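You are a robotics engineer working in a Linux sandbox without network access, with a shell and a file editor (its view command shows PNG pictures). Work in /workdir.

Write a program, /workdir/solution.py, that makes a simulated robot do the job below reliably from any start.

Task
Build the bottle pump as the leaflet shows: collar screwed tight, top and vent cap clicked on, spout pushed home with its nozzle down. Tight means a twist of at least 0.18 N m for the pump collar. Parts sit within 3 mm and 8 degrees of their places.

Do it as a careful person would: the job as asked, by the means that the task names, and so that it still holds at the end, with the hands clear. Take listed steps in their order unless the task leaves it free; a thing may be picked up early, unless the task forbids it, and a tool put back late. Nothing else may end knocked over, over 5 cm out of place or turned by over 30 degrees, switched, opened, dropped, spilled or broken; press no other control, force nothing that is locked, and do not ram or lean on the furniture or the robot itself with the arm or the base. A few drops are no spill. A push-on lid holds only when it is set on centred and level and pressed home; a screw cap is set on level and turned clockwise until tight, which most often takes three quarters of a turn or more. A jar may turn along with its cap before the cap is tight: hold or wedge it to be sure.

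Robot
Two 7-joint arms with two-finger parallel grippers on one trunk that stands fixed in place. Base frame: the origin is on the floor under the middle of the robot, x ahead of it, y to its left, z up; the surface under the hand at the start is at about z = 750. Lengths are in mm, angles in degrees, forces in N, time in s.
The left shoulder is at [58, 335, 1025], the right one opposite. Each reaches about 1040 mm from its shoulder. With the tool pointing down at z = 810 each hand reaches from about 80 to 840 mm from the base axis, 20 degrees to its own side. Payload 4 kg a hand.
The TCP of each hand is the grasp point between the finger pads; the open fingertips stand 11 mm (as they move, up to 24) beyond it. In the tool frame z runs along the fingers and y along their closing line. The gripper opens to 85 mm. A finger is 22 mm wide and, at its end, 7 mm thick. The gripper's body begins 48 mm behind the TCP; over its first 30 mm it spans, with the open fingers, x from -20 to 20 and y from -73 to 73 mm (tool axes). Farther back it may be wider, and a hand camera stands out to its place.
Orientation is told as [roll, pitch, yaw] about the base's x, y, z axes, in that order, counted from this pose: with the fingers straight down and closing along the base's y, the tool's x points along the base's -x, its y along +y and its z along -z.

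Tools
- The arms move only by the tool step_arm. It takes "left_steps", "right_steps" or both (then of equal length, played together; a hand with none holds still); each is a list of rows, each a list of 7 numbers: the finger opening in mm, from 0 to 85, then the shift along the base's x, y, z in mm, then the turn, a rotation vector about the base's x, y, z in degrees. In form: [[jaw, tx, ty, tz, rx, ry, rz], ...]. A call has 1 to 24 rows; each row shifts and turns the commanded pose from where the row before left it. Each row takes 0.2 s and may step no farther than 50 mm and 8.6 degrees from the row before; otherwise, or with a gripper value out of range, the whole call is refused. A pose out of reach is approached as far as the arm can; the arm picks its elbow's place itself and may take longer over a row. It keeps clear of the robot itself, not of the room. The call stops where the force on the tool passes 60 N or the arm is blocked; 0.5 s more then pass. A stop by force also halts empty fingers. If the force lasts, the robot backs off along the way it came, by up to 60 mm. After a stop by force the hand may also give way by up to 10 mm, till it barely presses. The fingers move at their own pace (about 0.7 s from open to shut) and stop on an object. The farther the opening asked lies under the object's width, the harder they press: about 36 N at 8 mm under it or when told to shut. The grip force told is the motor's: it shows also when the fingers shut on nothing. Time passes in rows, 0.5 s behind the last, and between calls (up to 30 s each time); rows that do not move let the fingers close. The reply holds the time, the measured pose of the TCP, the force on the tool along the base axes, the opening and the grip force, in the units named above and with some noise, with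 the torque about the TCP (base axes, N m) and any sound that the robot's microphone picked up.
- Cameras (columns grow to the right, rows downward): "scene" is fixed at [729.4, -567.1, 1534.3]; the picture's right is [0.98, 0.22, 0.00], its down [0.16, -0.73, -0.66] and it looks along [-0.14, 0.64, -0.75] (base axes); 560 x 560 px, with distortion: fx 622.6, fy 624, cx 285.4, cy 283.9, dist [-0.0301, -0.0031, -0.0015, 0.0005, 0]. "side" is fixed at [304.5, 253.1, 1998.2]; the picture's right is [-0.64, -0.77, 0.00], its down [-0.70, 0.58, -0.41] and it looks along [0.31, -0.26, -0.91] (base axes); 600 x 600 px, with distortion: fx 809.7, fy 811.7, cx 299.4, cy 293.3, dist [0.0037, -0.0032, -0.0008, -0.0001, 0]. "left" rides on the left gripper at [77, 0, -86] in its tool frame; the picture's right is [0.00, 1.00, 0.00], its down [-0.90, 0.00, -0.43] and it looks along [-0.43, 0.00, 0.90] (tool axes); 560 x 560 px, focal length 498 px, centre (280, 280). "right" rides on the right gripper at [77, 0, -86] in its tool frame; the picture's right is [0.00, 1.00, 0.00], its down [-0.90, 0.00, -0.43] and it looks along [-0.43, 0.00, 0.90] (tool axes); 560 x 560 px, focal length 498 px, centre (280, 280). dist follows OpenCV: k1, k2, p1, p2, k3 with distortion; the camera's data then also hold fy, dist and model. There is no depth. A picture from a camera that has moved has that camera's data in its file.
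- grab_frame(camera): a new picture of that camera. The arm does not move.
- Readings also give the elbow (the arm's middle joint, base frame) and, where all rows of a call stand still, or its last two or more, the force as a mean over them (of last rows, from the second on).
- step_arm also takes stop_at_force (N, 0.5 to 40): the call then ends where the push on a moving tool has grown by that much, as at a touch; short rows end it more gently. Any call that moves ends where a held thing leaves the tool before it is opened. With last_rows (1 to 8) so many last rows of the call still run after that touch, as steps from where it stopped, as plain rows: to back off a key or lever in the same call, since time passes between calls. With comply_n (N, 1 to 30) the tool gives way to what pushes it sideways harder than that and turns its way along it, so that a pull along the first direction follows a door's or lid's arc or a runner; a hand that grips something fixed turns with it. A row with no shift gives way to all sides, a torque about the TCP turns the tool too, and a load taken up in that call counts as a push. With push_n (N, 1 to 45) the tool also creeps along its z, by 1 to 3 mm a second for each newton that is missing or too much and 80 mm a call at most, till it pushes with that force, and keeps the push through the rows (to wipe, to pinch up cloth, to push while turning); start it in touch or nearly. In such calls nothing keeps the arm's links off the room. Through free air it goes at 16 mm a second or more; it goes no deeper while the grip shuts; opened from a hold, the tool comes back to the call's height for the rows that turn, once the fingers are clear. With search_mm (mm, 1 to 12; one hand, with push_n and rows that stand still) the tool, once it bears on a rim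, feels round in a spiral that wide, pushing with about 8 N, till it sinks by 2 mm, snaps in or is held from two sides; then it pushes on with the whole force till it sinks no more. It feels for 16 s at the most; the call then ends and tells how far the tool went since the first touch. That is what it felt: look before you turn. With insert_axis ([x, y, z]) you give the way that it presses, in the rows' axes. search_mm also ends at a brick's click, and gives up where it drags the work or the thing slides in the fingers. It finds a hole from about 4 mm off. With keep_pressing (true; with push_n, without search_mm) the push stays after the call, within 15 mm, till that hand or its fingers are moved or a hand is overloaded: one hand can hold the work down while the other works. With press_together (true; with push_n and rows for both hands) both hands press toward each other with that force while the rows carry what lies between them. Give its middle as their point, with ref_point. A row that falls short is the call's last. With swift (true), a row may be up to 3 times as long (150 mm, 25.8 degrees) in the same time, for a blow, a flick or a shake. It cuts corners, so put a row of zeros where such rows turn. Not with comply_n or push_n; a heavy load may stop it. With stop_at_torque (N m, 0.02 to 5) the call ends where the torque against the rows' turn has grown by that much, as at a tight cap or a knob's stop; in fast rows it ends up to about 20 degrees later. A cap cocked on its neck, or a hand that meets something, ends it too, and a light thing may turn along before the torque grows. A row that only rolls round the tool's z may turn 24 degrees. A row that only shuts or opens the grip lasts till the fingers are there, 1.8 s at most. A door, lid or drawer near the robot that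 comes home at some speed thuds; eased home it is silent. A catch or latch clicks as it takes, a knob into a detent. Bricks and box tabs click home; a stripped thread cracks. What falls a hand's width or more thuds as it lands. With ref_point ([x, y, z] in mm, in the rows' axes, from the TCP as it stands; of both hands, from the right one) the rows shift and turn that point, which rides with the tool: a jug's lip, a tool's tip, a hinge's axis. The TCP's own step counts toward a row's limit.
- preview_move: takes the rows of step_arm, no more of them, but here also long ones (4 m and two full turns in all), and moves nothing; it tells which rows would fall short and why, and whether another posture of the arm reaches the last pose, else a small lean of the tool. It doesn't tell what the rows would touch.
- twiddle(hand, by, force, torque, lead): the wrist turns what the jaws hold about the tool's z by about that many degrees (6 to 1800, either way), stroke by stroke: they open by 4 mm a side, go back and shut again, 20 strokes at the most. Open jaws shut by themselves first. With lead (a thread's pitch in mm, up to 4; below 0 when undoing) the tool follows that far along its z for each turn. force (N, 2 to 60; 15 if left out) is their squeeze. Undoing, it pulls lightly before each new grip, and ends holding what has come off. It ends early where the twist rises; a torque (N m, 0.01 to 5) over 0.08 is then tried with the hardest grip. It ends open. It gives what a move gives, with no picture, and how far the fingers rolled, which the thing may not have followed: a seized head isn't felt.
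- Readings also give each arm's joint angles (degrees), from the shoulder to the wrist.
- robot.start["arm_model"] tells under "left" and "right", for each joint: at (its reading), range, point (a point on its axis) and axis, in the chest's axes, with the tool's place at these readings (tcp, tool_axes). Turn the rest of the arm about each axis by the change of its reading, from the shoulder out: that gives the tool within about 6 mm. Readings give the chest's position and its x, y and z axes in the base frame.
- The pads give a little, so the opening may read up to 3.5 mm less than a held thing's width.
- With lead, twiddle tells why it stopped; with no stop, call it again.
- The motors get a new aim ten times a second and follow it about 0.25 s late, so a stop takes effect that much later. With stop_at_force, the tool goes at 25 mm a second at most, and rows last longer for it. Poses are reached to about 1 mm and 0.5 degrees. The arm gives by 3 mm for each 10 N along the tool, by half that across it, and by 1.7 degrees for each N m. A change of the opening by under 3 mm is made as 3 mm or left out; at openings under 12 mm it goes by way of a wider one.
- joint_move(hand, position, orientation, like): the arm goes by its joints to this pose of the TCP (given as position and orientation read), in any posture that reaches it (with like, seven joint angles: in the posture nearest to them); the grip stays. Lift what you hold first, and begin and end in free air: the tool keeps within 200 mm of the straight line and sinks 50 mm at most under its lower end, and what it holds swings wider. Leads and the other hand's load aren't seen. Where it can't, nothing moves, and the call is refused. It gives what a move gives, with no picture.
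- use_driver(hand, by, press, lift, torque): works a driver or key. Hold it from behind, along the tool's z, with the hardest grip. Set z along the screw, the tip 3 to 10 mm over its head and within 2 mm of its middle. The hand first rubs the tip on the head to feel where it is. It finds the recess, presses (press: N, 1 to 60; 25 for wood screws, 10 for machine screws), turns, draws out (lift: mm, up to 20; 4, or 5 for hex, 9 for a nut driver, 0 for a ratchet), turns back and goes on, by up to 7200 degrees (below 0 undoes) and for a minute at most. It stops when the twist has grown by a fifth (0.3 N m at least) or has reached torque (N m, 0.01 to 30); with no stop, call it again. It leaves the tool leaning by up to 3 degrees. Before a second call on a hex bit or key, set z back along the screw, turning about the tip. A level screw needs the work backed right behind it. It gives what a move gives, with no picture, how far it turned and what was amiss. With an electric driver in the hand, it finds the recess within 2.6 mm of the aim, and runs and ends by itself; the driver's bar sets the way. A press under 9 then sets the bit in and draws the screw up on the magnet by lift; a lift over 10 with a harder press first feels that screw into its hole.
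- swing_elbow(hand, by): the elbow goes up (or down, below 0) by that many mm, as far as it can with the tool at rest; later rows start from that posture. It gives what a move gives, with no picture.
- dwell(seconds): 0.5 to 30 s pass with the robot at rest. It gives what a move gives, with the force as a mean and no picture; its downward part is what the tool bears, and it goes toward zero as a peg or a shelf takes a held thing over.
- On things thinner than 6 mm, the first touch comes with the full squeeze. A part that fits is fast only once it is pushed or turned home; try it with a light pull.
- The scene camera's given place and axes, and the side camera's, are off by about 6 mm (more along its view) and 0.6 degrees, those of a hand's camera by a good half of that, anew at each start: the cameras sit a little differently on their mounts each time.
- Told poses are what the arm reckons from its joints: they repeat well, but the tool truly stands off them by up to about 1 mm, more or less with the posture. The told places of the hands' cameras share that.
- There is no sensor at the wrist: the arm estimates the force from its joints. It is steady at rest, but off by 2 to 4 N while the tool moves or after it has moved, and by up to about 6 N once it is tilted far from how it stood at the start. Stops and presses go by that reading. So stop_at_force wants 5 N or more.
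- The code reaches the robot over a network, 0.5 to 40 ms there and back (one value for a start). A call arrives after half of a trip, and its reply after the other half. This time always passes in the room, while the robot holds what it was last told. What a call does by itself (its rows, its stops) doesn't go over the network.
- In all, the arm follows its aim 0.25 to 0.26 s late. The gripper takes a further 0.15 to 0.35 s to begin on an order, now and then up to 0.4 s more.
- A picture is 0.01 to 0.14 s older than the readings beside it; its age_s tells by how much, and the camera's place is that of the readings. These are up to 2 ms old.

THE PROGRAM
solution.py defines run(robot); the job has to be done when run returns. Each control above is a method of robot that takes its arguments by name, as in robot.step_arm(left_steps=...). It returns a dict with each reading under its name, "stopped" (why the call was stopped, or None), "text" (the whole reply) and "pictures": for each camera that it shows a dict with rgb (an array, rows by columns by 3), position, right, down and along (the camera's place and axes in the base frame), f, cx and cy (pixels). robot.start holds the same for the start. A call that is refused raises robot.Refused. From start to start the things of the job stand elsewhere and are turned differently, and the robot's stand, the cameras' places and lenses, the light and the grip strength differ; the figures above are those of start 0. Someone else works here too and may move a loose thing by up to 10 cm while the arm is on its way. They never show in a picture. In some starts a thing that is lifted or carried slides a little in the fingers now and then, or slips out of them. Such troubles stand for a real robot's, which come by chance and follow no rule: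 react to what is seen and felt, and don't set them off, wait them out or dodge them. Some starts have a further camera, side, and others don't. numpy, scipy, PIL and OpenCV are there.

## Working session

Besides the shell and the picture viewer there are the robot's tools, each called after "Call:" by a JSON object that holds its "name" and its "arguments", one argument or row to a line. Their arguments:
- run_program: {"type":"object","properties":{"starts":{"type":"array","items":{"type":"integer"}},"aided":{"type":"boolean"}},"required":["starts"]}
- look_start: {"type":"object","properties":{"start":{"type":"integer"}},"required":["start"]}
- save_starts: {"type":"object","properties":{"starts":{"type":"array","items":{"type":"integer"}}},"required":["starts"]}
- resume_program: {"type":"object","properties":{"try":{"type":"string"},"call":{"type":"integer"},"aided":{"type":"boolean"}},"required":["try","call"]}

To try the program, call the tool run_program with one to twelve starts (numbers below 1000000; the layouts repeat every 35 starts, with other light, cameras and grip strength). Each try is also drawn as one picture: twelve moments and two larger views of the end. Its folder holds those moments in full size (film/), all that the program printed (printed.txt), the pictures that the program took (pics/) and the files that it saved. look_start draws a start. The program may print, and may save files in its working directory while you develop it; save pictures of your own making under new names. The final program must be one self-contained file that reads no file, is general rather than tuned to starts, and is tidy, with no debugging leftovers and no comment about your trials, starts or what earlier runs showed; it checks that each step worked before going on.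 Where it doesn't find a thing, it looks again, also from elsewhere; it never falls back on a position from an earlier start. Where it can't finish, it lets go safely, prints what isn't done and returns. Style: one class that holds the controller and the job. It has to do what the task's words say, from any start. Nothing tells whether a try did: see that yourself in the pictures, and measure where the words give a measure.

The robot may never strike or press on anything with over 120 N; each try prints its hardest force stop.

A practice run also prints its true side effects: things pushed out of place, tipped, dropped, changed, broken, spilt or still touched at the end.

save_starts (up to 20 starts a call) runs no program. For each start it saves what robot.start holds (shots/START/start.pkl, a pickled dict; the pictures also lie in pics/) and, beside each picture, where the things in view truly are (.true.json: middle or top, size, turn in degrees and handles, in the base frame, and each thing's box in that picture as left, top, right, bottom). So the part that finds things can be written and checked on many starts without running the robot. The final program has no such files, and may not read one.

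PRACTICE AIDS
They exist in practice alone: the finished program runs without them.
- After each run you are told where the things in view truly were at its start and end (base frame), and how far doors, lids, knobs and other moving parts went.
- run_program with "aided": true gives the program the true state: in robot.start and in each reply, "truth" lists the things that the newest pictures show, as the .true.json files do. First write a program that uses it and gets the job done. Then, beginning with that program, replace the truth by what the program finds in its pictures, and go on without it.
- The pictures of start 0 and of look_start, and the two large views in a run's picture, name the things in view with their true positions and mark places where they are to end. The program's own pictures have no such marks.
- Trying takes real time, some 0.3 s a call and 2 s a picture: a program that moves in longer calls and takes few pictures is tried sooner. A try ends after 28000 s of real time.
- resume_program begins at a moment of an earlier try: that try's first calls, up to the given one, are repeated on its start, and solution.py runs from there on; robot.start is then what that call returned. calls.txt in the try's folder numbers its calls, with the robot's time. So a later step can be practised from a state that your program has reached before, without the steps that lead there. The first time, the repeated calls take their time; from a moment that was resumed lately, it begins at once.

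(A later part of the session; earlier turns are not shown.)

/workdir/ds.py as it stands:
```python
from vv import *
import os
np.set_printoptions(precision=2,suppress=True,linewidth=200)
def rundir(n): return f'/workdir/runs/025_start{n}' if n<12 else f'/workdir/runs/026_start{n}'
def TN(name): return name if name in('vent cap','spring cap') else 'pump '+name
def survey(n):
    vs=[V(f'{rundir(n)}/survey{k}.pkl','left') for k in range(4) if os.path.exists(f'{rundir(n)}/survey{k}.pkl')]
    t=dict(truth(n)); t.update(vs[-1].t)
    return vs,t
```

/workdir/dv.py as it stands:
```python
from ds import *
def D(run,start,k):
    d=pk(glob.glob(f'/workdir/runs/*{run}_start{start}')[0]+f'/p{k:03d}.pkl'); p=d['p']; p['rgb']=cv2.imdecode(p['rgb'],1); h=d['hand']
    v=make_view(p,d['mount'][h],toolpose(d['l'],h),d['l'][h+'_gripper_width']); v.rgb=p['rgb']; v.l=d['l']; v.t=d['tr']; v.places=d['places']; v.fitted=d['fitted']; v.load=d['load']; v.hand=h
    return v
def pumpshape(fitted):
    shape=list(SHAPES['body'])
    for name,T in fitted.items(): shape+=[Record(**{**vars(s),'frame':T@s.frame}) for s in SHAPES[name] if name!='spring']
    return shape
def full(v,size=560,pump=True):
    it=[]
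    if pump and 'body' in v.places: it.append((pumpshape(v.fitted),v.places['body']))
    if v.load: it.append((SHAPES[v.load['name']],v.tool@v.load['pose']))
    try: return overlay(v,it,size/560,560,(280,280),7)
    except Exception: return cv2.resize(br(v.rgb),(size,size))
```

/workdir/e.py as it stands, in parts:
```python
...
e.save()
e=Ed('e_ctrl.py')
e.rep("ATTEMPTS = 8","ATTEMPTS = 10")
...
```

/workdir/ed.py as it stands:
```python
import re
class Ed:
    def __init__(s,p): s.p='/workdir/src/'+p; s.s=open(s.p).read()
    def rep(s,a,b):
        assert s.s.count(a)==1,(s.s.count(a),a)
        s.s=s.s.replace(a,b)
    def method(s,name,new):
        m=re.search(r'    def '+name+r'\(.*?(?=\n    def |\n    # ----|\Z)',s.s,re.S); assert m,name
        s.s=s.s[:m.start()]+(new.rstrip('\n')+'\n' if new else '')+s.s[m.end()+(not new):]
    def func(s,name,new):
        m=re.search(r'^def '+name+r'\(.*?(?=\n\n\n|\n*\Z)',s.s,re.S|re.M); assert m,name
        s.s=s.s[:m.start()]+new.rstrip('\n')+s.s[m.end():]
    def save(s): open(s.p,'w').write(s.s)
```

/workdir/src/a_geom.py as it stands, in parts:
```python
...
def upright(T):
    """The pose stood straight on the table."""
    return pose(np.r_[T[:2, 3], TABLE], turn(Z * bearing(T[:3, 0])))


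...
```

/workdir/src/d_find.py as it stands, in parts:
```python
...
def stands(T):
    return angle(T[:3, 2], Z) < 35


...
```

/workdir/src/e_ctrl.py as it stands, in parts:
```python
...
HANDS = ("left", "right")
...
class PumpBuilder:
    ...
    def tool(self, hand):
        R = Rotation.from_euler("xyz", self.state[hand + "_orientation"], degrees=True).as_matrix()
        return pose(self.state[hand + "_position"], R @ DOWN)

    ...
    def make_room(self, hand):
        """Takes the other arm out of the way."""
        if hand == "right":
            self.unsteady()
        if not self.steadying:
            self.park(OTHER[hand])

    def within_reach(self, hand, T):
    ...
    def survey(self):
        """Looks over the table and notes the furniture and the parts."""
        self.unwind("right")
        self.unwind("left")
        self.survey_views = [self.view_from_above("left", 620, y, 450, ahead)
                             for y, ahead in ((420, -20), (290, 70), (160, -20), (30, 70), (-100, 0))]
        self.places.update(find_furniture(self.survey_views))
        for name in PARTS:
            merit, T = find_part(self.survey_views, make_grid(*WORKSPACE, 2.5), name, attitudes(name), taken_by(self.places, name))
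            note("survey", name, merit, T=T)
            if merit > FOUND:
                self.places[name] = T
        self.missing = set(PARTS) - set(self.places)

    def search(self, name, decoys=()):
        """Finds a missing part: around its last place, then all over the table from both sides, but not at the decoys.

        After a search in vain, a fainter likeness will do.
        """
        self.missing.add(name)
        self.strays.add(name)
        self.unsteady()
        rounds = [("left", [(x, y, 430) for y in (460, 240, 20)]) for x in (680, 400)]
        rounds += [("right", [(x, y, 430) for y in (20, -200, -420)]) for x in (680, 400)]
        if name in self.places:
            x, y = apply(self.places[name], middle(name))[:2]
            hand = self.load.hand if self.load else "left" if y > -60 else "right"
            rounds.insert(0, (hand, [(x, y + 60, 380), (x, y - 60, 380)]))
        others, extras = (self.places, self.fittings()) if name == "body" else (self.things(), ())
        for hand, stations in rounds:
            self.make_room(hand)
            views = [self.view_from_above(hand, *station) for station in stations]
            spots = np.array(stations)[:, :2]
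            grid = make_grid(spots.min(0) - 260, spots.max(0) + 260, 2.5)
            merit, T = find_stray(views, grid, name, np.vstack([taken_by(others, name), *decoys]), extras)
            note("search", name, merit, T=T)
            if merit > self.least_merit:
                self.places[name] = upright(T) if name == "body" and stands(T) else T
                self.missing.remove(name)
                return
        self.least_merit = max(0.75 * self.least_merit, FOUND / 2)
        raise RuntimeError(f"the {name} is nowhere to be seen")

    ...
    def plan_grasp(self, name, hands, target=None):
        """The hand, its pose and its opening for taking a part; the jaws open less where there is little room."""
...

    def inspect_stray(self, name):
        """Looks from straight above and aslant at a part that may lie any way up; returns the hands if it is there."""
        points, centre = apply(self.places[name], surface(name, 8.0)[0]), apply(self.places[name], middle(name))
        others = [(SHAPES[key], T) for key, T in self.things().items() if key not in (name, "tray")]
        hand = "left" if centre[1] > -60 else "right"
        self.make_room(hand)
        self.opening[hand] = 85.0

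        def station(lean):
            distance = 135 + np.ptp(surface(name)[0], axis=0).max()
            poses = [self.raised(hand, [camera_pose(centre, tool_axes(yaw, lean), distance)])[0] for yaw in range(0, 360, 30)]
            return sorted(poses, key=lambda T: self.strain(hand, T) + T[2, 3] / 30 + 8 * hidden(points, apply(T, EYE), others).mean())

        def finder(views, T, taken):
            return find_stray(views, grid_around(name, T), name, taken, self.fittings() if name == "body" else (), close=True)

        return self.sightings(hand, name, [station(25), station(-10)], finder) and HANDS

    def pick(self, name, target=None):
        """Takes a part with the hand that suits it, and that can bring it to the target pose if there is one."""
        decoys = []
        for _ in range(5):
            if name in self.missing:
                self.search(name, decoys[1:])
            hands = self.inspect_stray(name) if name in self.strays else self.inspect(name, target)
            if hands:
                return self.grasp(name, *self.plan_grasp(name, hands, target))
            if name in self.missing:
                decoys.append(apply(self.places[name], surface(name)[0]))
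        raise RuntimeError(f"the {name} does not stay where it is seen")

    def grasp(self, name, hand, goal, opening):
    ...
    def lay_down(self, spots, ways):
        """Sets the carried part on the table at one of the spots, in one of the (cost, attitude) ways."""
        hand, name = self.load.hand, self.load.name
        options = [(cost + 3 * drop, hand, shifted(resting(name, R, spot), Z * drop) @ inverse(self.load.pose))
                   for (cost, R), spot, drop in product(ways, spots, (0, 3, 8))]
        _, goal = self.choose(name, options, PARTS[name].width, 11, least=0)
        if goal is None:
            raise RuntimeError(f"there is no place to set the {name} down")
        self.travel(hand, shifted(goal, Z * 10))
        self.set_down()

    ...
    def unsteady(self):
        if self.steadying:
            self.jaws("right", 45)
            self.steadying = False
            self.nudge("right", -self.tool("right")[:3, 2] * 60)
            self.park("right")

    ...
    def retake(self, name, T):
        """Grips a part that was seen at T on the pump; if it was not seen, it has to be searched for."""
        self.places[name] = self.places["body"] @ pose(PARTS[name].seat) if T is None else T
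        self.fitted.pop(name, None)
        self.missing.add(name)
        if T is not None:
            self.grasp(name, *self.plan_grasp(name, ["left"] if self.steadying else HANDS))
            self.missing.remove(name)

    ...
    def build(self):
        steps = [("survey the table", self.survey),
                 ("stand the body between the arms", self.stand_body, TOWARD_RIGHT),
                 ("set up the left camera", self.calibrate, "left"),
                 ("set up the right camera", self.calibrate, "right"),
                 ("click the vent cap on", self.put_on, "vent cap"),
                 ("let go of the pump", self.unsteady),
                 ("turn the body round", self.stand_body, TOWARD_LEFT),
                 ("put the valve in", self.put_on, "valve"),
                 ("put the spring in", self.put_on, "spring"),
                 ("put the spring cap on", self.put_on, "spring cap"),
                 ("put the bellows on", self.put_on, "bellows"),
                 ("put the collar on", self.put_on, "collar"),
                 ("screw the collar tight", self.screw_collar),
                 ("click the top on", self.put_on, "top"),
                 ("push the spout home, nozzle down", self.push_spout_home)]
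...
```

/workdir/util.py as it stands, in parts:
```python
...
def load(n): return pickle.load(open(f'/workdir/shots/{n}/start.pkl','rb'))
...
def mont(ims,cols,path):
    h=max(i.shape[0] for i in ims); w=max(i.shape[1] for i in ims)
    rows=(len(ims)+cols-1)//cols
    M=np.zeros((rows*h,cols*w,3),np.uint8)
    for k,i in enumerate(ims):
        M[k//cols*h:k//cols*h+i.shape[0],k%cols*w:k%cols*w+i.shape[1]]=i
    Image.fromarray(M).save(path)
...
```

View /workdir/v/a.png

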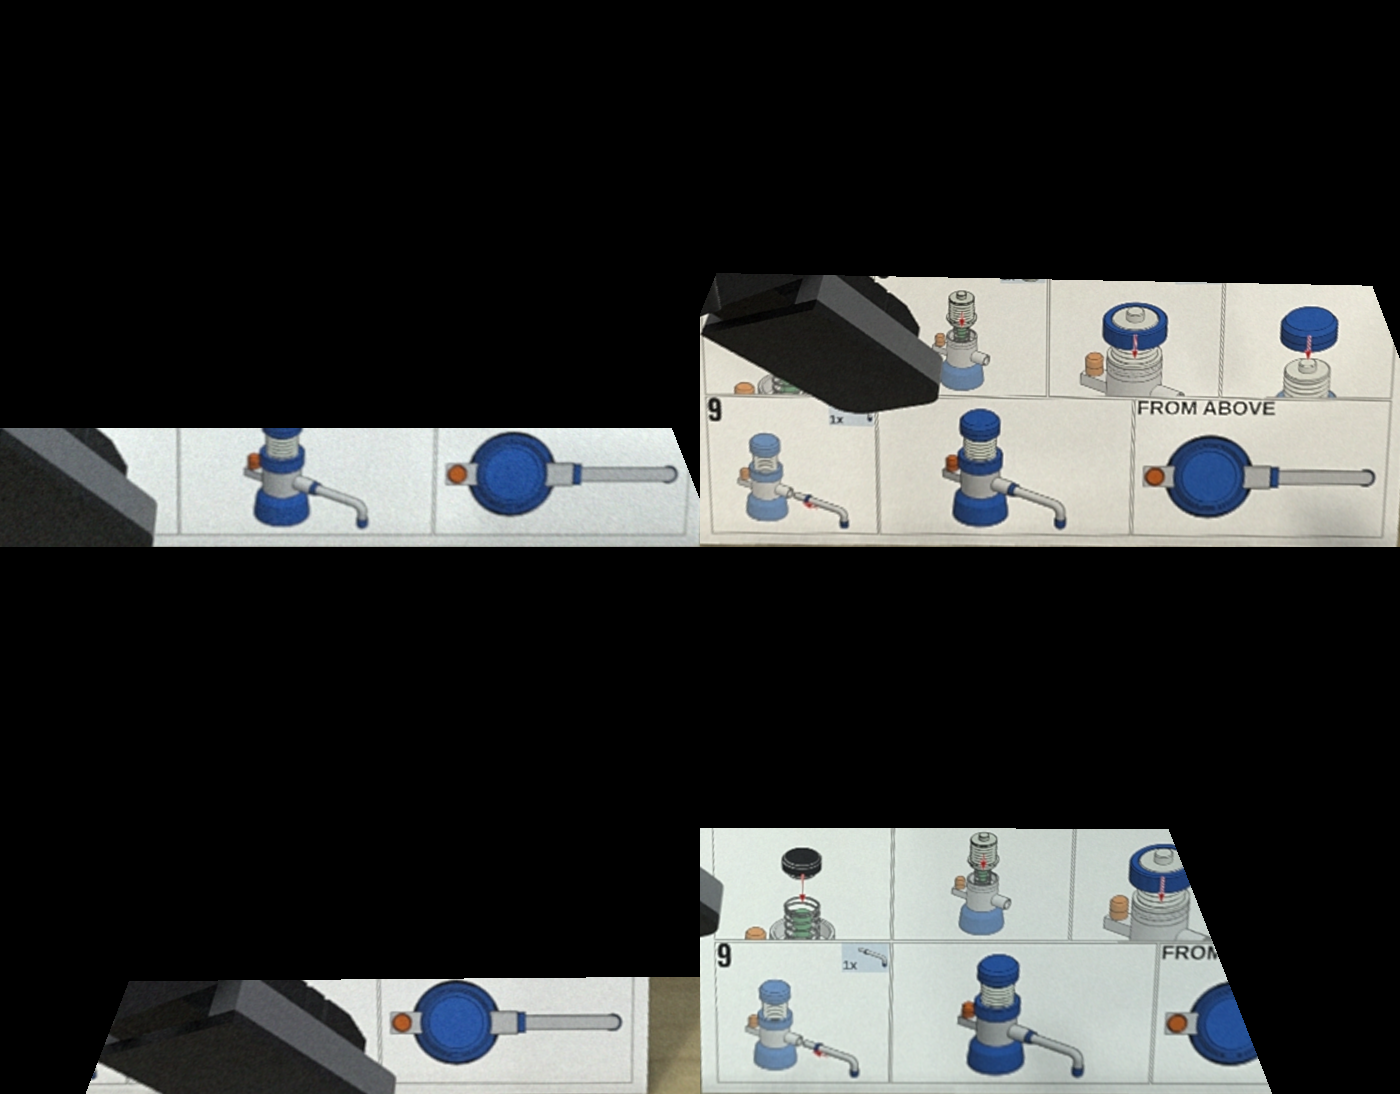

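Call:
{"name": "run_program", "arguments": {
  "starts": [45,46,47,48,49,50,51,52,53,55,56,57],
  "aided": true
}}

```text
start 45: the program ran to its end; ended at 771 s after 556 calls; force stops 0; side effects: none; picture: runs/045_start45/film.png
truly, at the start (base frame, mm): pump body middle [608.0, 108.0, 801.0], turned -111.0 degrees; pump valve middle [504.0, 183.0, 766.0], turned -15.0 degrees; pump spring middle [790.0, 200.0, 770.0], turned 44.0 degrees; spring cap middle [720.0, 241.0, 763.0], turned 37.0 degrees; pump bellows middle [706.0, -75.0, 784.0], turned -111.0 degrees; pump spout middle [704.0, 138.0, 764.0], turned -87.0 degrees; vent cap middle [503.0, -12.0, 759.0], turned 50.0 degrees; pump collar middle [620.0, -55.0, 764.0], turned 19.0 degrees; pump top middle [727.0, -166.0, 767.0], turned 137.0 degrees; pump kit tray middle [638.0, 60.0, 773.0], turned -90.0 degrees
truly, at the end (base frame, mm): pump body middle [434.0, 1.0, 796.0], turned 83.0 degrees; pump valve middle [435.0, 2.0, 844.0], turned -44.0 degrees; pump spring middle [434.0, 1.0, 848.0], turned 17.0 degrees; spring cap middle [435.0, 1.0, 870.0], turned 60.0 degrees; pump bellows middle [435.0, 2.0, 863.0], turned -90.0 degrees; pump spout middle [445.0, 81.0, 794.0], turned 83.0 degrees; vent cap middle [429.0, -42.0, 817.0], turned 133.0 degrees; pump collar middle [435.0, 2.0, 840.0], turned -9.0 degrees; pump top middle [435.0, 2.0, 896.0], turned 121.0 degrees
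The pump is built.
calls 556 pics 58 real 1052 cpu 118

start 46: the program ran to its end; ended at 727 s after 523 calls; force stops 0; side effects: none; picture: runs/045_start46/film.png
truly, at the start (base frame, mm): pump body middle [559.0, -41.0, 801.0], turned 104.0 degrees; pump valve middle [605.0, 207.0, 771.0], turned 87.0 degrees; pump spring middle [631.0, 54.0, 775.0], turned -90.0 degrees; spring cap middle [789.0, 5.0, 758.0], turned 161.0 degrees; pump bellows middle [712.0, 19.0, 784.0], turned -180.0 degrees; pump spout middle [708.0, 120.0, 781.0], turned -90.0 degrees; vent cap middle [538.0, -131.0, 764.0], turned 164.0 degrees; pump collar middle [703.0, -192.0, 764.0], turned 67.0 degrees; pump top middle [575.0, -205.0, 767.0], turned -13.0 degrees
truly, at the end (base frame, mm): pump body middle [433.0, -2.0, 796.0], turned 83.0 degrees; pump valve middle [433.0, 0.0, 844.0], turned 59.0 degrees; pump spring middle [433.0, 0.0, 848.0], turned -109.0 degrees; spring cap middle [433.0, 0.0, 870.0], turned 156.0 degrees; pump bellows middle [433.0, 0.0, 863.0], turned 166.0 degrees; pump spout middle [443.0, 79.0, 794.0], turned 83.0 degrees; vent cap middle [428.0, -44.0, 817.0], turned -109.0 degrees; pump collar middle [433.0, 0.0, 840.0], turned 80.0 degrees; pump top middle [433.0, 0.0, 896.0], turned 12.0 degrees
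The pump is built.
calls 523 pics 56 real 946 cpu 95

start 47: the program ran to its end; ended at 803 s after 561 calls; force stops 0; side effects: none; picture: runs/045_start47/film.png
truly, at the start (base frame, mm): pump body middle [579.0, 130.0, 801.0], turned 82.0 degrees; pump valve middle [554.0, 229.0, 771.0], turned -13.0 degrees; pump spring middle [695.0, 145.0, 775.0], turned 74.0 degrees; spring cap middle [692.0, 227.0, 763.0], turned -154.0 degrees; pump bellows middle [662.0, 36.0, 784.0], turned -161.0 degrees; pump spout middle [788.0, 132.0, 759.0], turned -110.0 degrees; vent cap middle [535.0, 29.0, 764.0], turned 165.0 degrees; pump collar middle [677.0, -49.0, 764.0], turned -95.0 degrees; pump top middle [582.0, 20.0, 767.0], turned -97.0 degrees; pump kit tray middle [637.0, 160.0, 773.0], turned -95.0 degrees
truly, at the end (base frame, mm): pump body middle [412.0, -3.0, 796.0], turned 84.0 degrees; pump valve middle [412.0, -1.0, 844.0], turned -45.0 degrees; pump spring middle [411.0, -1.0, 848.0], turned 48.0 degrees; spring cap middle [412.0, -1.0, 870.0], turned -172.0 degrees; pump bellows middle [412.0, -2.0, 863.0], turned -177.0 degrees; pump spout middle [419.0, 78.0, 794.0], turned 85.0 degrees; vent cap middle [408.0, -45.0, 817.0], turned -79.0 degrees; pump collar middle [412.0, -1.0, 840.0], turned -91.0 degrees; pump top middle [412.0, -2.0, 896.0], turned -113.0 degrees; pump kit tray middle [637.0, 160.0, 773.0], turned -95.0 degrees
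The pump is built.
calls 561 pics 59 real 1204 cpu 183

start 48: the program ran to its end; ended at 1013 s after 711 calls; force stops 1, the hardest at 60 N; side effects: none; picture: runs/045_start48/film.png
truly, at the start (base frame, mm): pump body middle [584.0, -33.0, 801.0], turned -173.0 degrees; pump valve middle [543.0, 142.0, 771.0], turned -2.0 degrees; pump spring middle [782.0, -13.0, 770.0], turned 79.0 degrees; spring cap middle [633.0, 165.0, 763.0], turned -90.0 degrees; pump bellows middle [694.0, -39.0, 784.0], turned 101.0 degrees; pump spout middle [694.0, 103.0, 764.0], turned 175.0 degrees; vent cap middle [504.0, 186.0, 759.0], turned -118.0 degrees; pump collar middle [653.0, -245.0, 764.0], turned 134.0 degrees; pump top middle [573.0, -141.0, 767.0], turned -44.0 degrees; pump kit tray middle [638.0, -40.0, 773.0], turned -90.0 degrees
truly, at the end (base frame, mm): pump body middle [435.0, -3.0, 796.0], turned 83.0 degrees; pump valve middle [435.0, -1.0, 844.0], turned -31.0 degrees; pump spring middle [435.0, -2.0, 848.0], turned 47.0 degrees; spring cap middle [435.0, -2.0, 870.0], turned -86.0 degrees; pump bellows middle [435.0, -1.0, 863.0], turned 116.0 degrees; pump spout middle [444.0, 78.0, 794.0], turned 83.0 degrees; vent cap middle [430.0, -45.0, 817.0], turned -32.0 degrees; pump collar middle [435.0, -1.0, 840.0], turned 151.0 degrees; pump top middle [435.0, -1.0, 896.0], turned -21.0 degrees
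[61 p11 82s] TROUBLE the body did not stand still for the camera
[228 p34 286s] TROUBLE the spring has left the fingers
[556 p61 788s] TROUBLE the left hand did not get to [ 524. -155.  869.] (stopped in row 11 (left hand): the force on the tool passed its limit at 60 N
The pump is built.
calls 711 pics 76 real 1312 cpu 179

start 49: the program ran to its end; ended at 813 s after 567 calls; force stops 0; side effects: none; picture: runs/045_start49/film.png
truly, at the start (base frame, mm): pump body middle [562.0, 203.0, 801.0], turned 29.0 degrees; pump valve middle [601.0, 315.0, 771.0], turned 1.0 degrees; pump spring middle [651.0, 299.0, 775.0], turned 149.0 degrees; spring cap middle [760.0, 244.0, 761.0], turned -44.0 degrees; pump bellows middle [672.0, 52.0, 784.0], turned 77.0 degrees; pump spout middle [774.0, 123.0, 759.0], turned -106.0 degrees; vent cap middle [578.0, 369.0, 764.0], turned 134.0 degrees; pump collar middle [682.0, -32.0, 764.0], turned -91.0 degrees; pump top middle [553.0, 89.0, 767.0], turned -88.0 degrees; pump kit tray middle [626.0, 174.0, 773.0], turned -91.0 degrees
truly, at the end (base frame, mm): pump body middle [411.0, -6.0, 796.0], turned 84.0 degrees; pump valve middle [410.0, -4.0, 844.0], turned -46.0 degrees; pump spring middle [411.0, -5.0, 848.0], turned 105.0 degrees; spring cap middle [411.0, -5.0, 870.0], turned -59.0 degrees; pump bellows middle [410.0, -4.0, 863.0], turned 63.0 degrees; pump spout middle [419.0, 75.0, 794.0], turned 84.0 degrees; vent cap middle [407.0, -48.0, 817.0], turned -128.0 degrees; pump collar middle [411.0, -4.0, 840.0], turned -91.0 degrees; pump top middle [410.0, -4.0, 896.0], turned -104.0 degrees; pump kit tray middle [626.0, 174.0, 773.0], turned -91.0 degrees
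The pump is built.
calls 567 pics 59 real 1504 cpu 406

start 50: the program ran to its end; ended at 855 s after 636 calls; force stops 0; side effects: none; picture: runs/045_start50/film.png
truly, at the start (base frame, mm): pump body middle [567.0, 152.0, 801.0], turned -93.0 degrees; pump valve middle [624.0, 419.0, 771.0], turned 156.0 degrees; pump spring middle [655.0, 303.0, 775.0], turned -157.0 degrees; spring cap middle [640.0, 365.0, 763.0], turned 175.0 degrees; pump bellows middle [657.0, 77.0, 784.0], turned 124.0 degrees; pump spout middle [809.0, 302.0, 759.0], turned -113.0 degrees; vent cap middle [566.0, 341.0, 764.0], turned 83.0 degrees; pump collar middle [706.0, 188.0, 764.0], turned -26.0 degrees; pump top middle [595.0, -34.0, 767.0], turned -60.0 degrees; pump kit tray middle [640.0, 190.0, 773.0], turned -90.0 degrees
truly, at the end (base frame, mm): pump body middle [430.0, -5.0, 796.0], turned 84.0 degrees; pump valve middle [430.0, -4.0, 844.0], turned 101.0 degrees; pump spring middle [430.0, -4.0, 848.0], turned 163.0 degrees; spring cap middle [429.0, -4.0, 870.0], turned 120.0 degrees; pump bellows middle [430.0, -4.0, 863.0], turned 109.0 degrees; pump spout middle [439.0, 75.0, 794.0], turned 84.0 degrees; vent cap middle [425.0, -48.0, 817.0], turned 161.0 degrees; pump collar middle [430.0, -4.0, 840.0], turned -64.0 degrees; pump top middle [430.0, -4.0, 896.0], turned -45.0 degrees; pump kit tray middle [640.0, 190.0, 773.0], turned -90.0 degrees
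[490 p52 663s] TROUBLE the spout has left the fingers
[520 p56 705s] TROUBLE the spout has left the fingers
The pump is built.
calls 636 pics 68 real 1211 cpu 134

start 51: the program ran to its end; ended at 780 s after 556 calls; force stops 0; side effects: none; picture: runs/045_start51/film.png
truly, at the start (base frame, mm): pump body middle [607.0, -98.0, 801.0], turned -101.0 degrees; pump valve middle [599.0, 53.0, 771.0], turned 46.0 degrees; pump spring middle [788.0, -68.0, 770.0], turned 123.0 degrees; spring cap middle [667.0, 5.0, 763.0], turned -176.0 degrees; pump bellows middle [708.0, -123.0, 784.0], turned -173.0 degrees; pump spout middle [690.0, 91.0, 781.0], turned -87.0 degrees; vent cap middle [528.0, -90.0, 764.0], turned 104.0 degrees; pump collar middle [689.0, -207.0, 764.0], turned -148.0 degrees; pump top middle [584.0, -208.0, 767.0], turned -178.0 degrees; pump kit tray middle [627.0, -72.0, 773.0], turned -87.0 degrees
truly, at the end (base frame, mm): pump body middle [412.0, -2.0, 796.0], turned 84.0 degrees; pump valve middle [412.0, -1.0, 844.0], turned 35.0 degrees; pump spring middle [413.0, -1.0, 848.0], turned 152.0 degrees; spring cap middle [413.0, -2.0, 870.0], turned -139.0 degrees; pump bellows middle [412.0, -1.0, 863.0], turned 147.0 degrees; pump spout middle [421.0, 79.0, 794.0], turned 84.0 degrees; vent cap middle [408.0, -44.0, 817.0], turned -172.0 degrees; pump collar middle [412.0, -1.0, 840.0], turned -123.0 degrees; pump top middle [412.0, -1.0, 896.0], turned -152.0 degrees
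[276 p36 345s] TROUBLE the bellows has left the fingers
The pump is built.
calls 556 pics 60 real 1040 cpu 114

start 52: the program ran to its end; ended at 742 s after 539 calls; force stops 0; side effects: none; picture: runs/045_start52/film.png
truly, at the start (base frame, mm): pump body middle [571.0, 75.0, 801.0], turned 105.0 degrees; pump valve middle [574.0, 276.0, 771.0], turned -134.0 degrees; pump spring middle [619.0, 313.0, 775.0], turned 6.0 degrees; spring cap middle [709.0, 29.0, 763.0], turned -116.0 degrees; pump bellows middle [782.0, 347.0, 781.0], turned -12.0 degrees; pump spout middle [708.0, 320.0, 781.0], turned -90.0 degrees; vent cap middle [534.0, 197.0, 764.0], turned 96.0 degrees; pump collar middle [722.0, 126.0, 764.0], turned -13.0 degrees; pump top middle [605.0, -53.0, 767.0], turned 50.0 degrees; pump kit tray middle [638.0, 160.0, 773.0], turned -90.0 degrees
truly, at the end (base frame, mm): pump body middle [429.0, 0.0, 796.0], turned 82.0 degrees; pump valve middle [429.0, 2.0, 844.0], turned 178.0 degrees; pump spring middle [430.0, 1.0, 848.0], turned -36.0 degrees; spring cap middle [429.0, 1.0, 870.0], turned -126.0 degrees; pump bellows middle [429.0, 2.0, 863.0], turned -60.0 degrees; pump spout middle [440.0, 80.0, 794.0], turned 83.0 degrees; vent cap middle [424.0, -42.0, 817.0], turned -174.0 degrees; pump collar middle [429.0, 1.0, 840.0], turned -51.0 degrees; pump top middle [429.0, 1.0, 896.0], turned 41.0 degrees; pump kit tray middle [638.0, 160.0, 773.0], turned -90.0 degrees
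[105 p18 161s] TROUBLE the right hand missed the pump
The pump is built.
calls 539 pics 58 real 1039 cpu 117

start 53: the program ran to its end; ended at 1171 s after 871 calls; force stops 0; side effects: none; picture: runs/045_start53/film.png
truly, at the start (base frame, mm): pump body middle [560.0, 26.0, 801.0], turned 80.0 degrees; pump valve middle [646.0, 300.0, 771.0], turned 180.0 degrees; pump spring middle [623.0, 177.0, 775.0], turned -126.0 degrees; spring cap middle [605.0, 274.0, 763.0], turned -88.0 degrees; pump bellows middle [708.0, -44.0, 784.0], turned 117.0 degrees; pump spout middle [694.0, 239.0, 761.0], turned -8.0 degrees; vent cap middle [459.0, 282.0, 759.0], turned 176.0 degrees; pump collar middle [635.0, -147.0, 764.0], turned 48.0 degrees; pump top middle [533.0, -132.0, 767.0], turned -166.0 degrees; pump kit tray middle [617.0, 69.0, 773.0], turned -88.0 degrees
truly, at the end (base frame, mm): pump body middle [629.0, -16.0, 801.0], turned 75.0 degrees; pump valve middle [646.0, 300.0, 771.0], turned 180.0 degrees; pump spring middle [623.0, 177.0, 775.0], turned -126.0 degrees; spring cap middle [605.0, 274.0, 763.0], turned -88.0 degrees; pump bellows middle [708.0, -44.0, 784.0], turned 117.0 degrees; pump spout middle [694.0, 239.0, 761.0], turned -8.0 degrees; vent cap middle [459.0, 282.0, 759.0], turned 176.0 degrees; pump collar middle [635.0, -147.0, 764.0], turned 48.0 degrees; pump top middle [533.0, -132.0, 767.0], turned -166.0 degrees
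[103 p24 142s] TROUBLE the body is nowhere to be seen
[187 p44 256s] TROUBLE the body is nowhere to be seen
[271 p64 370s] TROUBLE the body is nowhere to be seen
[357 p84 481s] TROUBLE the body is nowhere to be seen
[441 p104 589s] TROUBLE the body is nowhere to be seen
[525 p124 697s] TROUBLE the body is nowhere to be seen
[613 p144 818s] TROUBLE the body is nowhere to be seen
[697 p164 926s] TROUBLE the body is nowhere to be seen
[781 p184 1042s] TROUBLE the body is nowhere to be seen
[867 p204 1160s] TROUBLE the body is nowhere to be seen
Stopped because the body is nowhere to be seen. Not done: stand the body between the arms; set up the left camera; set up the right camera; click the vent cap on; let go of the pump; turn the body round; put the valve in; put the spring in; put the spring cap on; put the bellows on; put the collar on; screw the collar tight; click the top on; push the spout home, nozzle down.
calls 871 pics 204 real 1272 cpu 340

start 55: the program ran to its end; ended at 712 s after 522 calls; force stops 0; side effects: none; picture: runs/045_start55/film.png
truly, at the start (base frame, mm): pump body middle [560.0, 68.0, 801.0], turned -52.0 degrees; pump valve middle [583.0, 238.0, 771.0], turned -16.0 degrees; pump spring middle [694.0, 215.0, 775.0], turned -1.0 degrees; spring cap middle [694.0, 277.0, 763.0], turned 138.0 degrees; pump bellows middle [719.0, 91.0, 784.0], turned -138.0 degrees; pump spout middle [739.0, 209.0, 781.0], turned -100.0 degrees; vent cap middle [559.0, 165.0, 764.0], turned -82.0 degrees; pump collar middle [664.0, -148.0, 764.0], turned -100.0 degrees; pump top middle [587.0, -62.0, 767.0], turned -123.0 degrees; pump kit tray middle [641.0, 64.0, 773.0], turned -100.0 degrees
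truly, at the end (base frame, mm): pump body middle [412.0, -1.0, 796.0], turned 85.0 degrees; pump valve middle [413.0, 0.0, 844.0], turned -42.0 degrees; pump spring middle [413.0, 1.0, 848.0], turned -32.0 degrees; spring cap middle [413.0, 0.0, 870.0], turned 114.0 degrees; pump bellows middle [413.0, 1.0, 863.0], turned -164.0 degrees; pump spout middle [420.0, 80.0, 794.0], turned 85.0 degrees; vent cap middle [409.0, -43.0, 817.0], turned 24.0 degrees; pump collar middle [413.0, 1.0, 840.0], turned -87.0 degrees; pump top middle [413.0, 1.0, 896.0], turned -137.0 degrees
The pump is built.
calls 522 pics 55 real 1023 cpu 111

start 56: the program ran to its end; ended at 950 s after 698 calls; force stops 0; side effects: none; picture: runs/045_start56/film.png
truly, at the start (base frame, mm): pump body middle [527.0, 164.0, 801.0], turned 4.0 degrees; pump valve middle [623.0, 385.0, 766.0], turned 30.0 degrees; pump spring middle [647.0, 228.0, 775.0], turned -134.0 degrees; spring cap middle [645.0, 170.0, 763.0], turned -104.0 degrees; pump bellows middle [666.0, 109.0, 784.0], turned -75.0 degrees; pump spout middle [739.0, 117.0, 759.0], turned 98.0 degrees; vent cap middle [482.0, 257.0, 764.0], turned -18.0 degrees; pump collar middle [614.0, -30.0, 764.0], turned 92.0 degrees; pump top middle [502.0, 49.0, 767.0], turned -96.0 degrees
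truly, at the end (base frame, mm): pump body middle [371.0, -1.0, 796.0], turned 89.0 degrees; pump valve middle [370.0, 1.0, 844.0], turned -18.0 degrees; pump spring middle [371.0, 1.0, 848.0], turned -91.0 degrees; spring cap middle [370.0, 0.0, 870.0], turned -139.0 degrees; pump bellows middle [370.0, 1.0, 863.0], turned -108.0 degrees; pump spout middle [372.0, 81.0, 794.0], turned 90.0 degrees; vent cap middle [370.0, -43.0, 817.0], turned 74.0 degrees; pump collar middle [371.0, 1.0, 840.0], turned 71.0 degrees; pump top middle [370.0, 1.0, 896.0], turned -117.0 degrees; pump kit tray middle [588.0, 110.0, 773.0], turned -90.0 degrees
[204 p28 269s] TROUBLE the spring has left the fingers
[255 p35 332s] TROUBLE the spring has left the fingers
[596 p69 814s] TROUBLE the spout has left the fingers
The pump is built.
calls 698 pics 80 real 1238 cpu 176

start 57: the program ran to its end; ended at 752 s after 548 calls; force stops 0; side effects: none; picture: runs/045_start57/film.png
truly, at the start (base frame, mm): pump body middle [562.0, 57.0, 801.0], turned -16.0 degrees; pump valve middle [454.0, 129.0, 766.0], turned 143.0 degrees; pump spring middle [729.0, 120.0, 770.0], turned 174.0 degrees; spring cap middle [736.0, 272.0, 758.0], turned -19.0 degrees; pump bellows middle [574.0, 214.0, 784.0], turned -56.0 degrees; pump spout middle [538.0, 352.0, 764.0], turned 27.0 degrees; vent cap middle [483.0, 327.0, 764.0], turned 47.0 degrees; pump collar middle [648.0, -45.0, 764.0], turned -90.0 degrees; pump top middle [559.0, -40.0, 767.0], turned -81.0 degrees; pump kit tray middle [588.0, 160.0, 773.0], turned -90.0 degrees
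truly, at the end (base frame, mm): pump body middle [374.0, -1.0, 796.0], turned 85.0 degrees; pump valve middle [373.0, 1.0, 844.0], turned 129.0 degrees; pump spring middle [375.0, 1.0, 848.0], turned 142.0 degrees; spring cap middle [375.0, 2.0, 870.0], turned -73.0 degrees; pump bellows middle [374.0, 1.0, 863.0], turned -90.0 degrees; pump spout middle [380.0, 80.0, 794.0], turned 85.0 degrees; vent cap middle [370.0, -43.0, 817.0], turned 164.0 degrees; pump collar middle [374.0, 1.0, 840.0], turned -114.0 degrees; pump top middle [374.0, 1.0, 896.0], turned -67.0 degrees; pump kit tray middle [588.0, 160.0, 773.0], turned -90.0 degrees
The pump is built.
calls 548 pics 59 real 1114 cpu 132
```

```bash
cd /workdir; ./lg 045 53 | head -40; echo; ./lg 045 48 'STEP push' | head -30; echo; ./lg 045 52 'STEP click the vent' 'STEP let go'
```

```text
[0 p0 0s] STEP survey the table
[24 p5 31s] survey body 0.27 err [-0.9 2.8 4.9] tilt 0/0
[24 p5 31s] survey top 0.56 err [-2.6 2.4 1.9] tilt 1/0
[24 p5 31s] survey collar 0.43 err [-0.7 2.4 1.7] tilt 2/0
[24 p5 31s] survey bellows 0.32 err [-0.5 3.1 4.9] tilt 1/0
[24 p5 31s] survey valve 0.40 err [-1.1 2.7 5.1] tilt 0/0
[24 p5 31s] survey vent cap 0.56 err [-0.4 2.7 5.8] tilt 1/0
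[24 p5 31s] survey spout 0.42 err [-0.6 2.7 5.1] tilt 62/63
[24 p5 31s] survey spring cap 0.48 err [-0.3 2.6 6.1] tilt 2/0
[24 p5 31s] survey spring 0.25 err [0.2 3.3 -2.1] tilt 0/0
[24 p5 31s] leaflet [3. 2.]
[24 p5 31s] STEP stand the body between the arms
[25 p5 31s] choose left cost 1.3 gap 11.5 yaw -135 tilt 0
[29 p6 51s] inspect body 0.34 err [2.8 2.4 5. ] tilt 0/0
[31 p6 53s] MOVED pump body [44. -27. 0.] to [604. -1. 801.] tilt 0 yaw 80.00 76.00
[32 p6 54s] MOVED pump body [25. -15. 0.] to [629. -16. 801.] tilt 0 yaw 76.00 75.00
[33 p7 54s] inspect body 0.00 err [-67.8 -18.2 8.1] tilt 12/0
[41 p9 63s] search body 0.27 err [0. 2.7 5.1] tilt 0/0
[45 p10 71s] inspect body 0.01 err [13.9 35.6 -15.7] tilt 107/0
[53 p12 80s] search body 0.02 err [32.7 -121.9 -14.1] tilt 96/0
[65 p15 95s] search body 0.01 err [247.8 318.7 -11.1] tilt 97/0
[77 p18 110s] search body 0.01 err [-83.6 -56.8 0.3] tilt 4/0
[91 p21 128s] search body 0.03 err [172.5 -631.2 -15.8] tilt 116/0
[103 p24 142s] search body 0.03 err [-34.6 -104.7 -15.2] tilt 89/0
[103 p24 142s] TROUBLE the body is nowhere to be seen
[113 p26 156s] search body 0.25 err [0.2 3.1 4.4] tilt 0/0
[117 p27 165s] inspect body 0.01 err [13.9 36.6 -17.7] tilt 106/0
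[125 p29 174s] search body 0.25 err [0.2 3.1 4.6] tilt 0/0
[129 p30 182s] inspect body 0.01 err [13.1 31.5 -14.3] tilt 106/0
[137 p32 191s] search body 0.01 err [33.4 -122.6 -19. ] tilt 96/0
[149 p35 206s] search body 0.02 err [247.9 317.5 -11.5] tilt 95/0
[161 p38 222s] search body 0.01 err [-60.6 -88.2 -12.9] tilt 89/0
[175 p41 242s] search body 0.04 err [176.6 -608.9 -10.1] tilt 77/0
[187 p44 256s] search body 0.04 err [-43.4 -100.8 -19.9] tilt 105/0
[187 p44 256s] TROUBLE the body is nowhere to be seen
[197 p46 271s] search body 0.28 err [0.1 3. 4.9] tilt 0/0
[201 p47 280s] inspect body 0.00 err [13.2 36.2 -13.9] tilt 104/0
[209 p49 290s] search body 0.27 err [-0. 2.8 5.1] tilt 0/0
[213 p50 299s] inspect body 0.00 err [51.5 56.2 -4.4] tilt 5/0
[221 p52 307s] search body 0.01 err [61.2 64.8 -17.8] tilt 108/0

[596 p65 838s] STEP push the spout home, nozzle down
[599 p65 859s] choose left cost 12.3 gap 5.6 yaw 175 tilt 2
[603 p66 863s] inspect spout 0.49 err [2.2 0.6 0.1] tilt 93/95
[607 p67 866s] inspect spout 0.43 err [1.9 0.2 0.2] tilt 92/95
[607 p67 866s] both spout err [1.8 0.3 -0.4] tilt 92/95
[608 p67 866s] choose left cost 12.3 gap 5.6 yaw 176 tilt 3
[612 p67 887s] grip spout 12.20 18.20 short -0.9
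[614 p67 888s] choose left cost 0.3 gap 7.0 yaw -135 tilt 0
[618 p67 896s] laid spout -1.40 ([746.0, 772.0], -137.0)
[621 p67 898s] choose left cost 4.3 gap 4.7 yaw 45 tilt 0
[625 p68 906s] inspect spout 0.59 err [1.6 -0. -0.2] tilt 95/95
[629 p69 908s] inspect spout 0.53 err [1.6 -0. -0.5] tilt 92/95
[629 p69 908s] both spout err [1.5 -0. -0.3] tilt 94/95
[630 p69 908s] choose left cost 5.0 gap 5.6 yaw 44 tilt 1
[636 p69 916s] grip spout 11.50 15.90 short -0.7
[638 p69 916s] choose left cost 1.6 gap 16.3 yaw -96 tilt 1
[643 p70 926s] load spout 0.64 [-0.5 0.8 0.8] err [1.2 -0.8 -1.5] tilt 97/104
[643 p70 926s] pump body 0.76 err [1.8 0. 0.2] tilt 0/0
[647 p70 936s] steady 18.00 [-45.4, 90.7, -62.9, 123.2, -24.0, 3.2, 131.1]
[649 p71 936s] load spout 0.68 [-0.1 0. -0.2] err [1.3 -1. -1.3] tilt 99/104
[649 p71 936s] pump body 0.74 err [1.7 -0.2 0.2] tilt 0/0
[653 p72 943s] load spout 0.68 [0.1 0.4 -0.1] err [1.3 -0.8 -1.6] tilt 100/104
[658 p72 948s] plug [-18. -0. -1.] [0.8 0.7 -2.7]
[662 p73 951s] pump body 0.81 err [2.1 -0.7 0.2] tilt 0/0
[662 p73 951s] spout spout 0.73 [-16.5 0.3 0.8] roll 100.2 err [2.2 -0. 3.4] tilt 100/90
[673 p74 964s] pump body 0.74 err [1.7 -0.2 0.2] tilt 0/0
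[673 p74 964s] spout spout 0.78 [-16.9 0.3 0.2] roll 22.2 err [1.5 -0.5 -0.9] tilt 22/21
[684 p75 977s] pump body 0.74 err [1.4 -0.2 0.2] tilt 0/0
[684 p75 977s] spout spout 0.79 [-16.1 0.1 0.4] roll -0.1 err [1.5 -0.9 0.1] tilt 4/4
[690 p75 984s] bear 15 0.00

[79 p15 111s] STEP click the vent cap on
[82 p15 126s] choose left cost 3.5 gap 5.2 yaw 165 tilt 9
[86 p16 130s] inspect vent cap 0.76 err [-0.1 1.4 0.7] tilt 1/0
[90 p17 132s] inspect vent cap 0.71 err [-0.5 1.4 -0. ] tilt 0/0
[90 p17 132s] flat vent cap 0.89 0.89 beyond -16 err [-0.5 1.4 0. ] tilt 0/0
[90 p17 132s] both vent cap err [-0.5 1.4 0. ] tilt 0/0
[91 p17 132s] choose left cost 3.5 gap 5.4 yaw 180 tilt 8
[95 p17 145s] grip vent cap 15.50 17.40 short 0.4
[97 p17 146s] choose left cost 0.7 gap 4.4 yaw 88 tilt 8
[101 p18 152s] load vent cap 0.88 [-0.2 0.9 -0.2] err [-0.6 2. -0.2] tilt 1/2
[101 p18 152s] pump body 0.77 err [0. 0.6 0.2] tilt 0/0
[103 p18 157s] MOVED pump body [17. 25. 0.] to [446. 24. 796.] tilt 0 yaw -94.00 -94.00
[104 p18 160s] MOVED pump body [24. 36. 0.] to [470. 60. 796.] tilt 0 yaw -94.00 -94.00
[105 p18 161s] steady 0.00 [-44.5, 88.0, -61.7, 122.3, -27.7, 6.7, 133.8]
[105 p18 161s] TROUBLE the right hand missed the pump
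[117 p20 174s] search body 0.23 err [0.5 0.8 0.2] tilt 0/0
[118 p20 174s] choose left cost 0.8 gap 3.6 yaw 88 tilt 9
[122 p21 184s] load vent cap 0.89 [-0.2 -0.3 -0.1] err [-0.2 1.9 -0.9] tilt 1/0
[122 p21 184s] pump body 0.78 err [0.2 0.2 0.2] tilt 0/0
[126 p21 193s] steady 19.40 [-34.6, 89.5, -65.4, 114.4, -20.1, 4.6, 121.5]
[128 p22 194s] load vent cap 0.89 [-0. -0. -0.1] err [-0.2 1.9 -0.9] tilt 1/0
[128 p22 194s] pump body 0.78 err [-0.3 0.4 0.2] tilt 0/0
[135 p22 201s] down vent cap gap -1.5 snap [1.1 0.8 1.5] ([808.0, 826.0], 9.0)
[141 p23 205s] pump body 0.77 err [-0.4 0.5 0.2] tilt 0/0
[141 p23 205s] seat vent cap 0.88 0.56 [-0.4 -0.5 0.4] 1 err [0.3 1.4 0.6] tilt 1/0
[141 p23 205s] STEP let go of the pump
```

```bash
cd /workdir; grep choose runs/045_start49/log.txt | cut -c1-90; awk 'NR>1{d=$2-p; if (d>8) print p0, "->", $0} {p=$2; p0=$0}' runs/045_start49/calls.txt | head -30
```

```text
[25 p5 31s] choose left cost 0.5 gap 11.5 yaw -150 tilt 1
[34 p7 55s] choose left cost 0.5 gap 11.5 yaw -150 tilt 0
[40 p7 63s] choose left cost 0.2 gap 72.2 yaw 86 tilt 0
[82 p15 122s] choose left cost 2.7 gap 2.8 yaw 165 tilt 1
[91 p17 128s] choose left cost 2.4 gap 3.0 yaw 165 tilt 0
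[97 p17 137s] choose left cost 0.4 gap 4.0 yaw 83 tilt 0
[122 p20 173s] choose left cost 1.6 gap 11.5 yaw 45 tilt 0
[131 p22 179s] choose left cost 1.6 gap 11.5 yaw 45 tilt 0
[137 p22 187s] choose left cost 0.8 gap 71.4 yaw -135 tilt 0
[143 p22 196s] choose left cost 0.0 gap 5.5 yaw -180 tilt 1
[152 p24 202s] choose left cost 0.0 gap 5.5 yaw -180 tilt 0
[158 p24 208s] choose left cost 0.0 gap 4.2 yaw 137 tilt 0
[177 p26 228s] choose left cost 0.0 gap 5.5 yaw 180 tilt 1
[186 p28 235s] choose left cost 0.0 gap 5.5 yaw 180 tilt 0
[193 p28 244s] choose left cost 0.0 gap 4.5 yaw 135 tilt 0
[209 p30 265s] choose left cost 5.4 gap 3.1 yaw 136 tilt 7
[218 p32 280s] choose left cost 4.7 gap 3.7 yaw 139 tilt 15
[227 p32 290s] choose left cost 1.3 gap 2.0 yaw 119 tilt 24
[246 p34 313s] choose left cost 0.0 gap 5.5 yaw 150 tilt 0
[255 p36 320s] choose left cost 0.0 gap 5.5 yaw 150 tilt 0
[264 p36 330s] choose left cost 0.0 gap 6.0 yaw 135 tilt 0
[285 p38 361s] choose right cost 2.5 gap 5.5 yaw -150 tilt 1
[294 p40 368s] choose right cost 1.7 gap 4.0 yaw -150 tilt 0
[302 p40 378s] choose right cost 0.0 gap 4.6 yaw -136 tilt 0
[426 p45 587s] choose left cost 1.4 gap 3.9 yaw 165 tilt 1
[435 p47 598s] choose left cost 1.2 gap 4.0 yaw 150 tilt 0
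[443 p47 608s] choose left cost 0.0 gap 6.7 yaw 133 tilt 0
[461 p49 626s] choose left cost 17.0 gap 0.7 yaw -106 tilt 8
[470 p51 663s] choose left cost 16.8 gap 0.9 yaw -106 tilt 8
[476 p51 698s] choose left cost 11.8 gap 2.8 yaw -135 tilt 8
[483 p51 711s] choose left cost 3.9 gap 5.0 yaw 45 tilt 0
[492 p53 720s] choose left cost 4.9 gap 5.6 yaw 45 tilt 1
[500 p53 729s] choose left cost 1.5 gap 16.3 yaw -96 tilt 0
3 8.9 s step_arm -> 4 17.9 s joint_move
24 31.1 s grab_frame -> 25 47.5 s preview_move
208 265.2 s grab_frame -> 209 274.1 s preview_move
460 626.4 s grab_frame -> 461 656.4 s preview_move
469 663.1 s grab_frame -> 470 693.1 s preview_move
```

```bash
cd /workdir; ./lg 045 48 'STEP click the top' 'STEP push' | head -40; sed -n '553,558p' runs/045_start48/calls.txt; cat > t.py <<'E'
from dv import *
ims=[]
for k in (10,27,47):
    v=D('045',53,k); ims.append(full(v,400)); print(k,v.tool[:3,3].round(),v.camera[:3,3].round(),v.t['pump body']['centre'],v.places['body'][:3,3].round())
mont(ims,3,'v/a.png')
E
./py t.py
```

```text
[553 p61 779s] STEP click the top on
[554 p61 779s] choose left cost 2.3 gap 4.0 yaw 120 tilt 7
[556 p61 788s] stop stopped in row 11 (left hand): the force on the tool passed its limit at 60 N (the readings are from after the
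[556 p61 788s] TROUBLE the left hand did not get to [524. -155. 869.] (stopped in row 11 (left hand): the force on the tool passed its limit at 60 N (
[563 p61 804s] choose right cost 2.5 gap 5.5 yaw -165 tilt 1
[567 p62 808s] inspect top 0.65 err [-1.5 0.7 -0.7] tilt 0/0
[571 p63 810s] inspect top 0.60 err [-1.8 0.5 -1.4] tilt 0/0
[571 p63 810s] flat top 0.79 0.75 beyond -52 err [-1.3 0.6 -0. ] tilt 0/0
[571 p63 810s] both top err [-1.3 0.6 -0. ] tilt 0/0
[572 p63 810s] choose right cost 1.7 gap 4.0 yaw -165 tilt 0
[577 p63 818s] grip top 51.80 18.20 short -0.3
[579 p63 818s] choose right cost 0.0 gap 6.4 yaw -143 tilt 0
[583 p64 825s] load top 0.74 [-0.4 -0.2 0.9] err [-1.9 -0.4 -0.3] tilt 1/0
[583 p64 825s] pump body 0.67 err [-0.6 0.6 0.2] tilt 0/0
[590 p64 833s] down top gap -8.1 snap [0.1 -2.7 15.1] ([884.0, 908.0], -21.0)
[596 p65 838s] pump body 0.76 err [-1. 0.3 0.2] tilt 0/0
[596 p65 838s] seat top 0.73 0.48 [-0.4 -0.1 -0.3] 0 err [-1.3 0.2 -0.7] tilt 0/0
[596 p65 838s] STEP push the spout home, nozzle down
553 779.0 s grab_frame
554 784.8 s preview_move
555 784.8 s preview_move
556 787.7 s step_arm
557 789.0 s step_arm
558 789.9 s step_arm
10 [603.   3. 924.] [ 632.  -13. 1034.] [629.0, -16.0, 801.0] [629. -12. 750.]
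27 [602.   4. 924.] [ 631.  -12. 1035.] [629.0, -16.0, 801.0] [629. -12. 750.]
47 [602.   3. 923.] [ 631.  -12. 1034.] [629.0, -16.0, 801.0] [629. -12. 750.]
```

View /workdir/v/a.png

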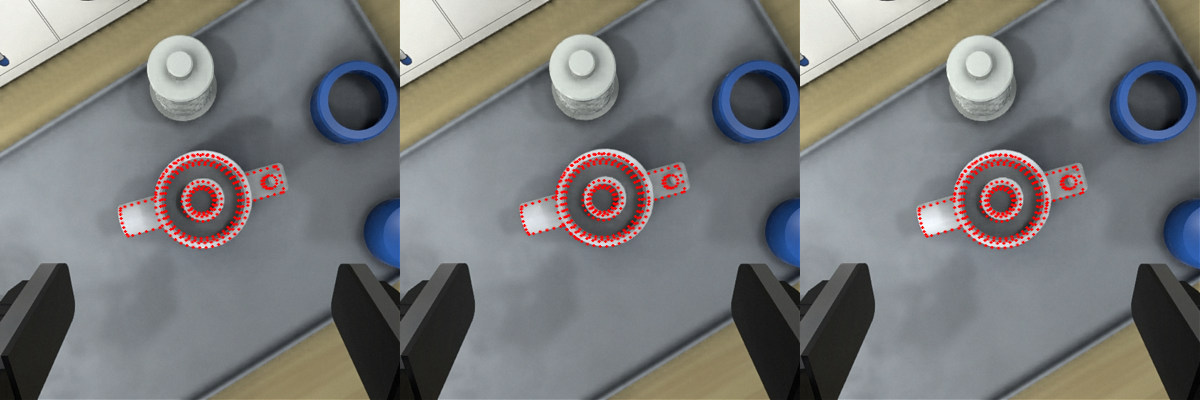

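```bash
cd /workdir; ./py - <<'E'
from ed import *
e=Ed('e_ctrl.py')
e.rep('''                self.places[name] = upright(T) if name == "body" and stands(T) else T
                self.missing.remove(name)
                return
''','''                self.places[name] = T
                self.missing.remove(name)
                if name == "body" and stands(T):
                    self.places[name] = upright(T)
                    self.strays.remove(name)
                return
''')
e.rep('''    def inspect_stray(self, name):
        """Looks from straight above and aslant at a part that may lie any way up; returns the hands if it is there."""''',
'''    def inspect_stray(self, name, leans):
        """Looks at a part that may lie any way up, with the tool at each of the leans; returns the hands if it is there."""''')
e.rep("[station(25), station(-10)]","[station(lean) for lean in leans]")
e.rep('''        decoys = []
        for _ in range(5):
''','''        self.unsteady()
        decoys = []
        for leans in ((25, -10), (-10, 25), (25, -10), (5, -15), (25, -10)):
''')
e.rep("self.inspect_stray(name) if","self.inspect_stray(name, leans) if")
e.rep('''            self.grasp(name, *self.plan_grasp(name, ["left"] if self.steadying else HANDS))
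''','''            self.unsteady()
            self.grasp(name, *self.plan_grasp(name, HANDS))
''')
e.rep('''        hand, name = self.load.hand, self.load.name
        options = [(cost + 3 * drop''','''        self.unsteady()
        hand, name = self.load.hand, self.load.name
        options = [(cost + 3 * drop''')
e.rep('''                 ("let go of the pump", self.unsteady),
''','')
e.save()
E
grep -n "unsteady\|steadying" src/e_ctrl.py
```

```text
29:        self.steadying = False  # whether the right hand holds the pump
172:            self.unsteady()
173:        if not self.steadying:
262:        self.unsteady()
331:        hand = "left" if self.steadying else min(HANDS, key=lambda side: np.linalg.norm(self.tool(side)[:3, 3] - T[:3, 3]))
451:        self.unsteady()
494:        self.unsteady()
542:    # ---- the steadying hand
546:        if self.steadying:
553:        self.steadying = True
561:    def unsteady(self):
562:        if self.steadying:
564:            self.steadying = False
626:            self.unsteady()
640:            if name == "vent cap" and not self.steadying:
749:            if not self.steadying:
852:                    self.unsteady()
900:                    self.unsteady()
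```

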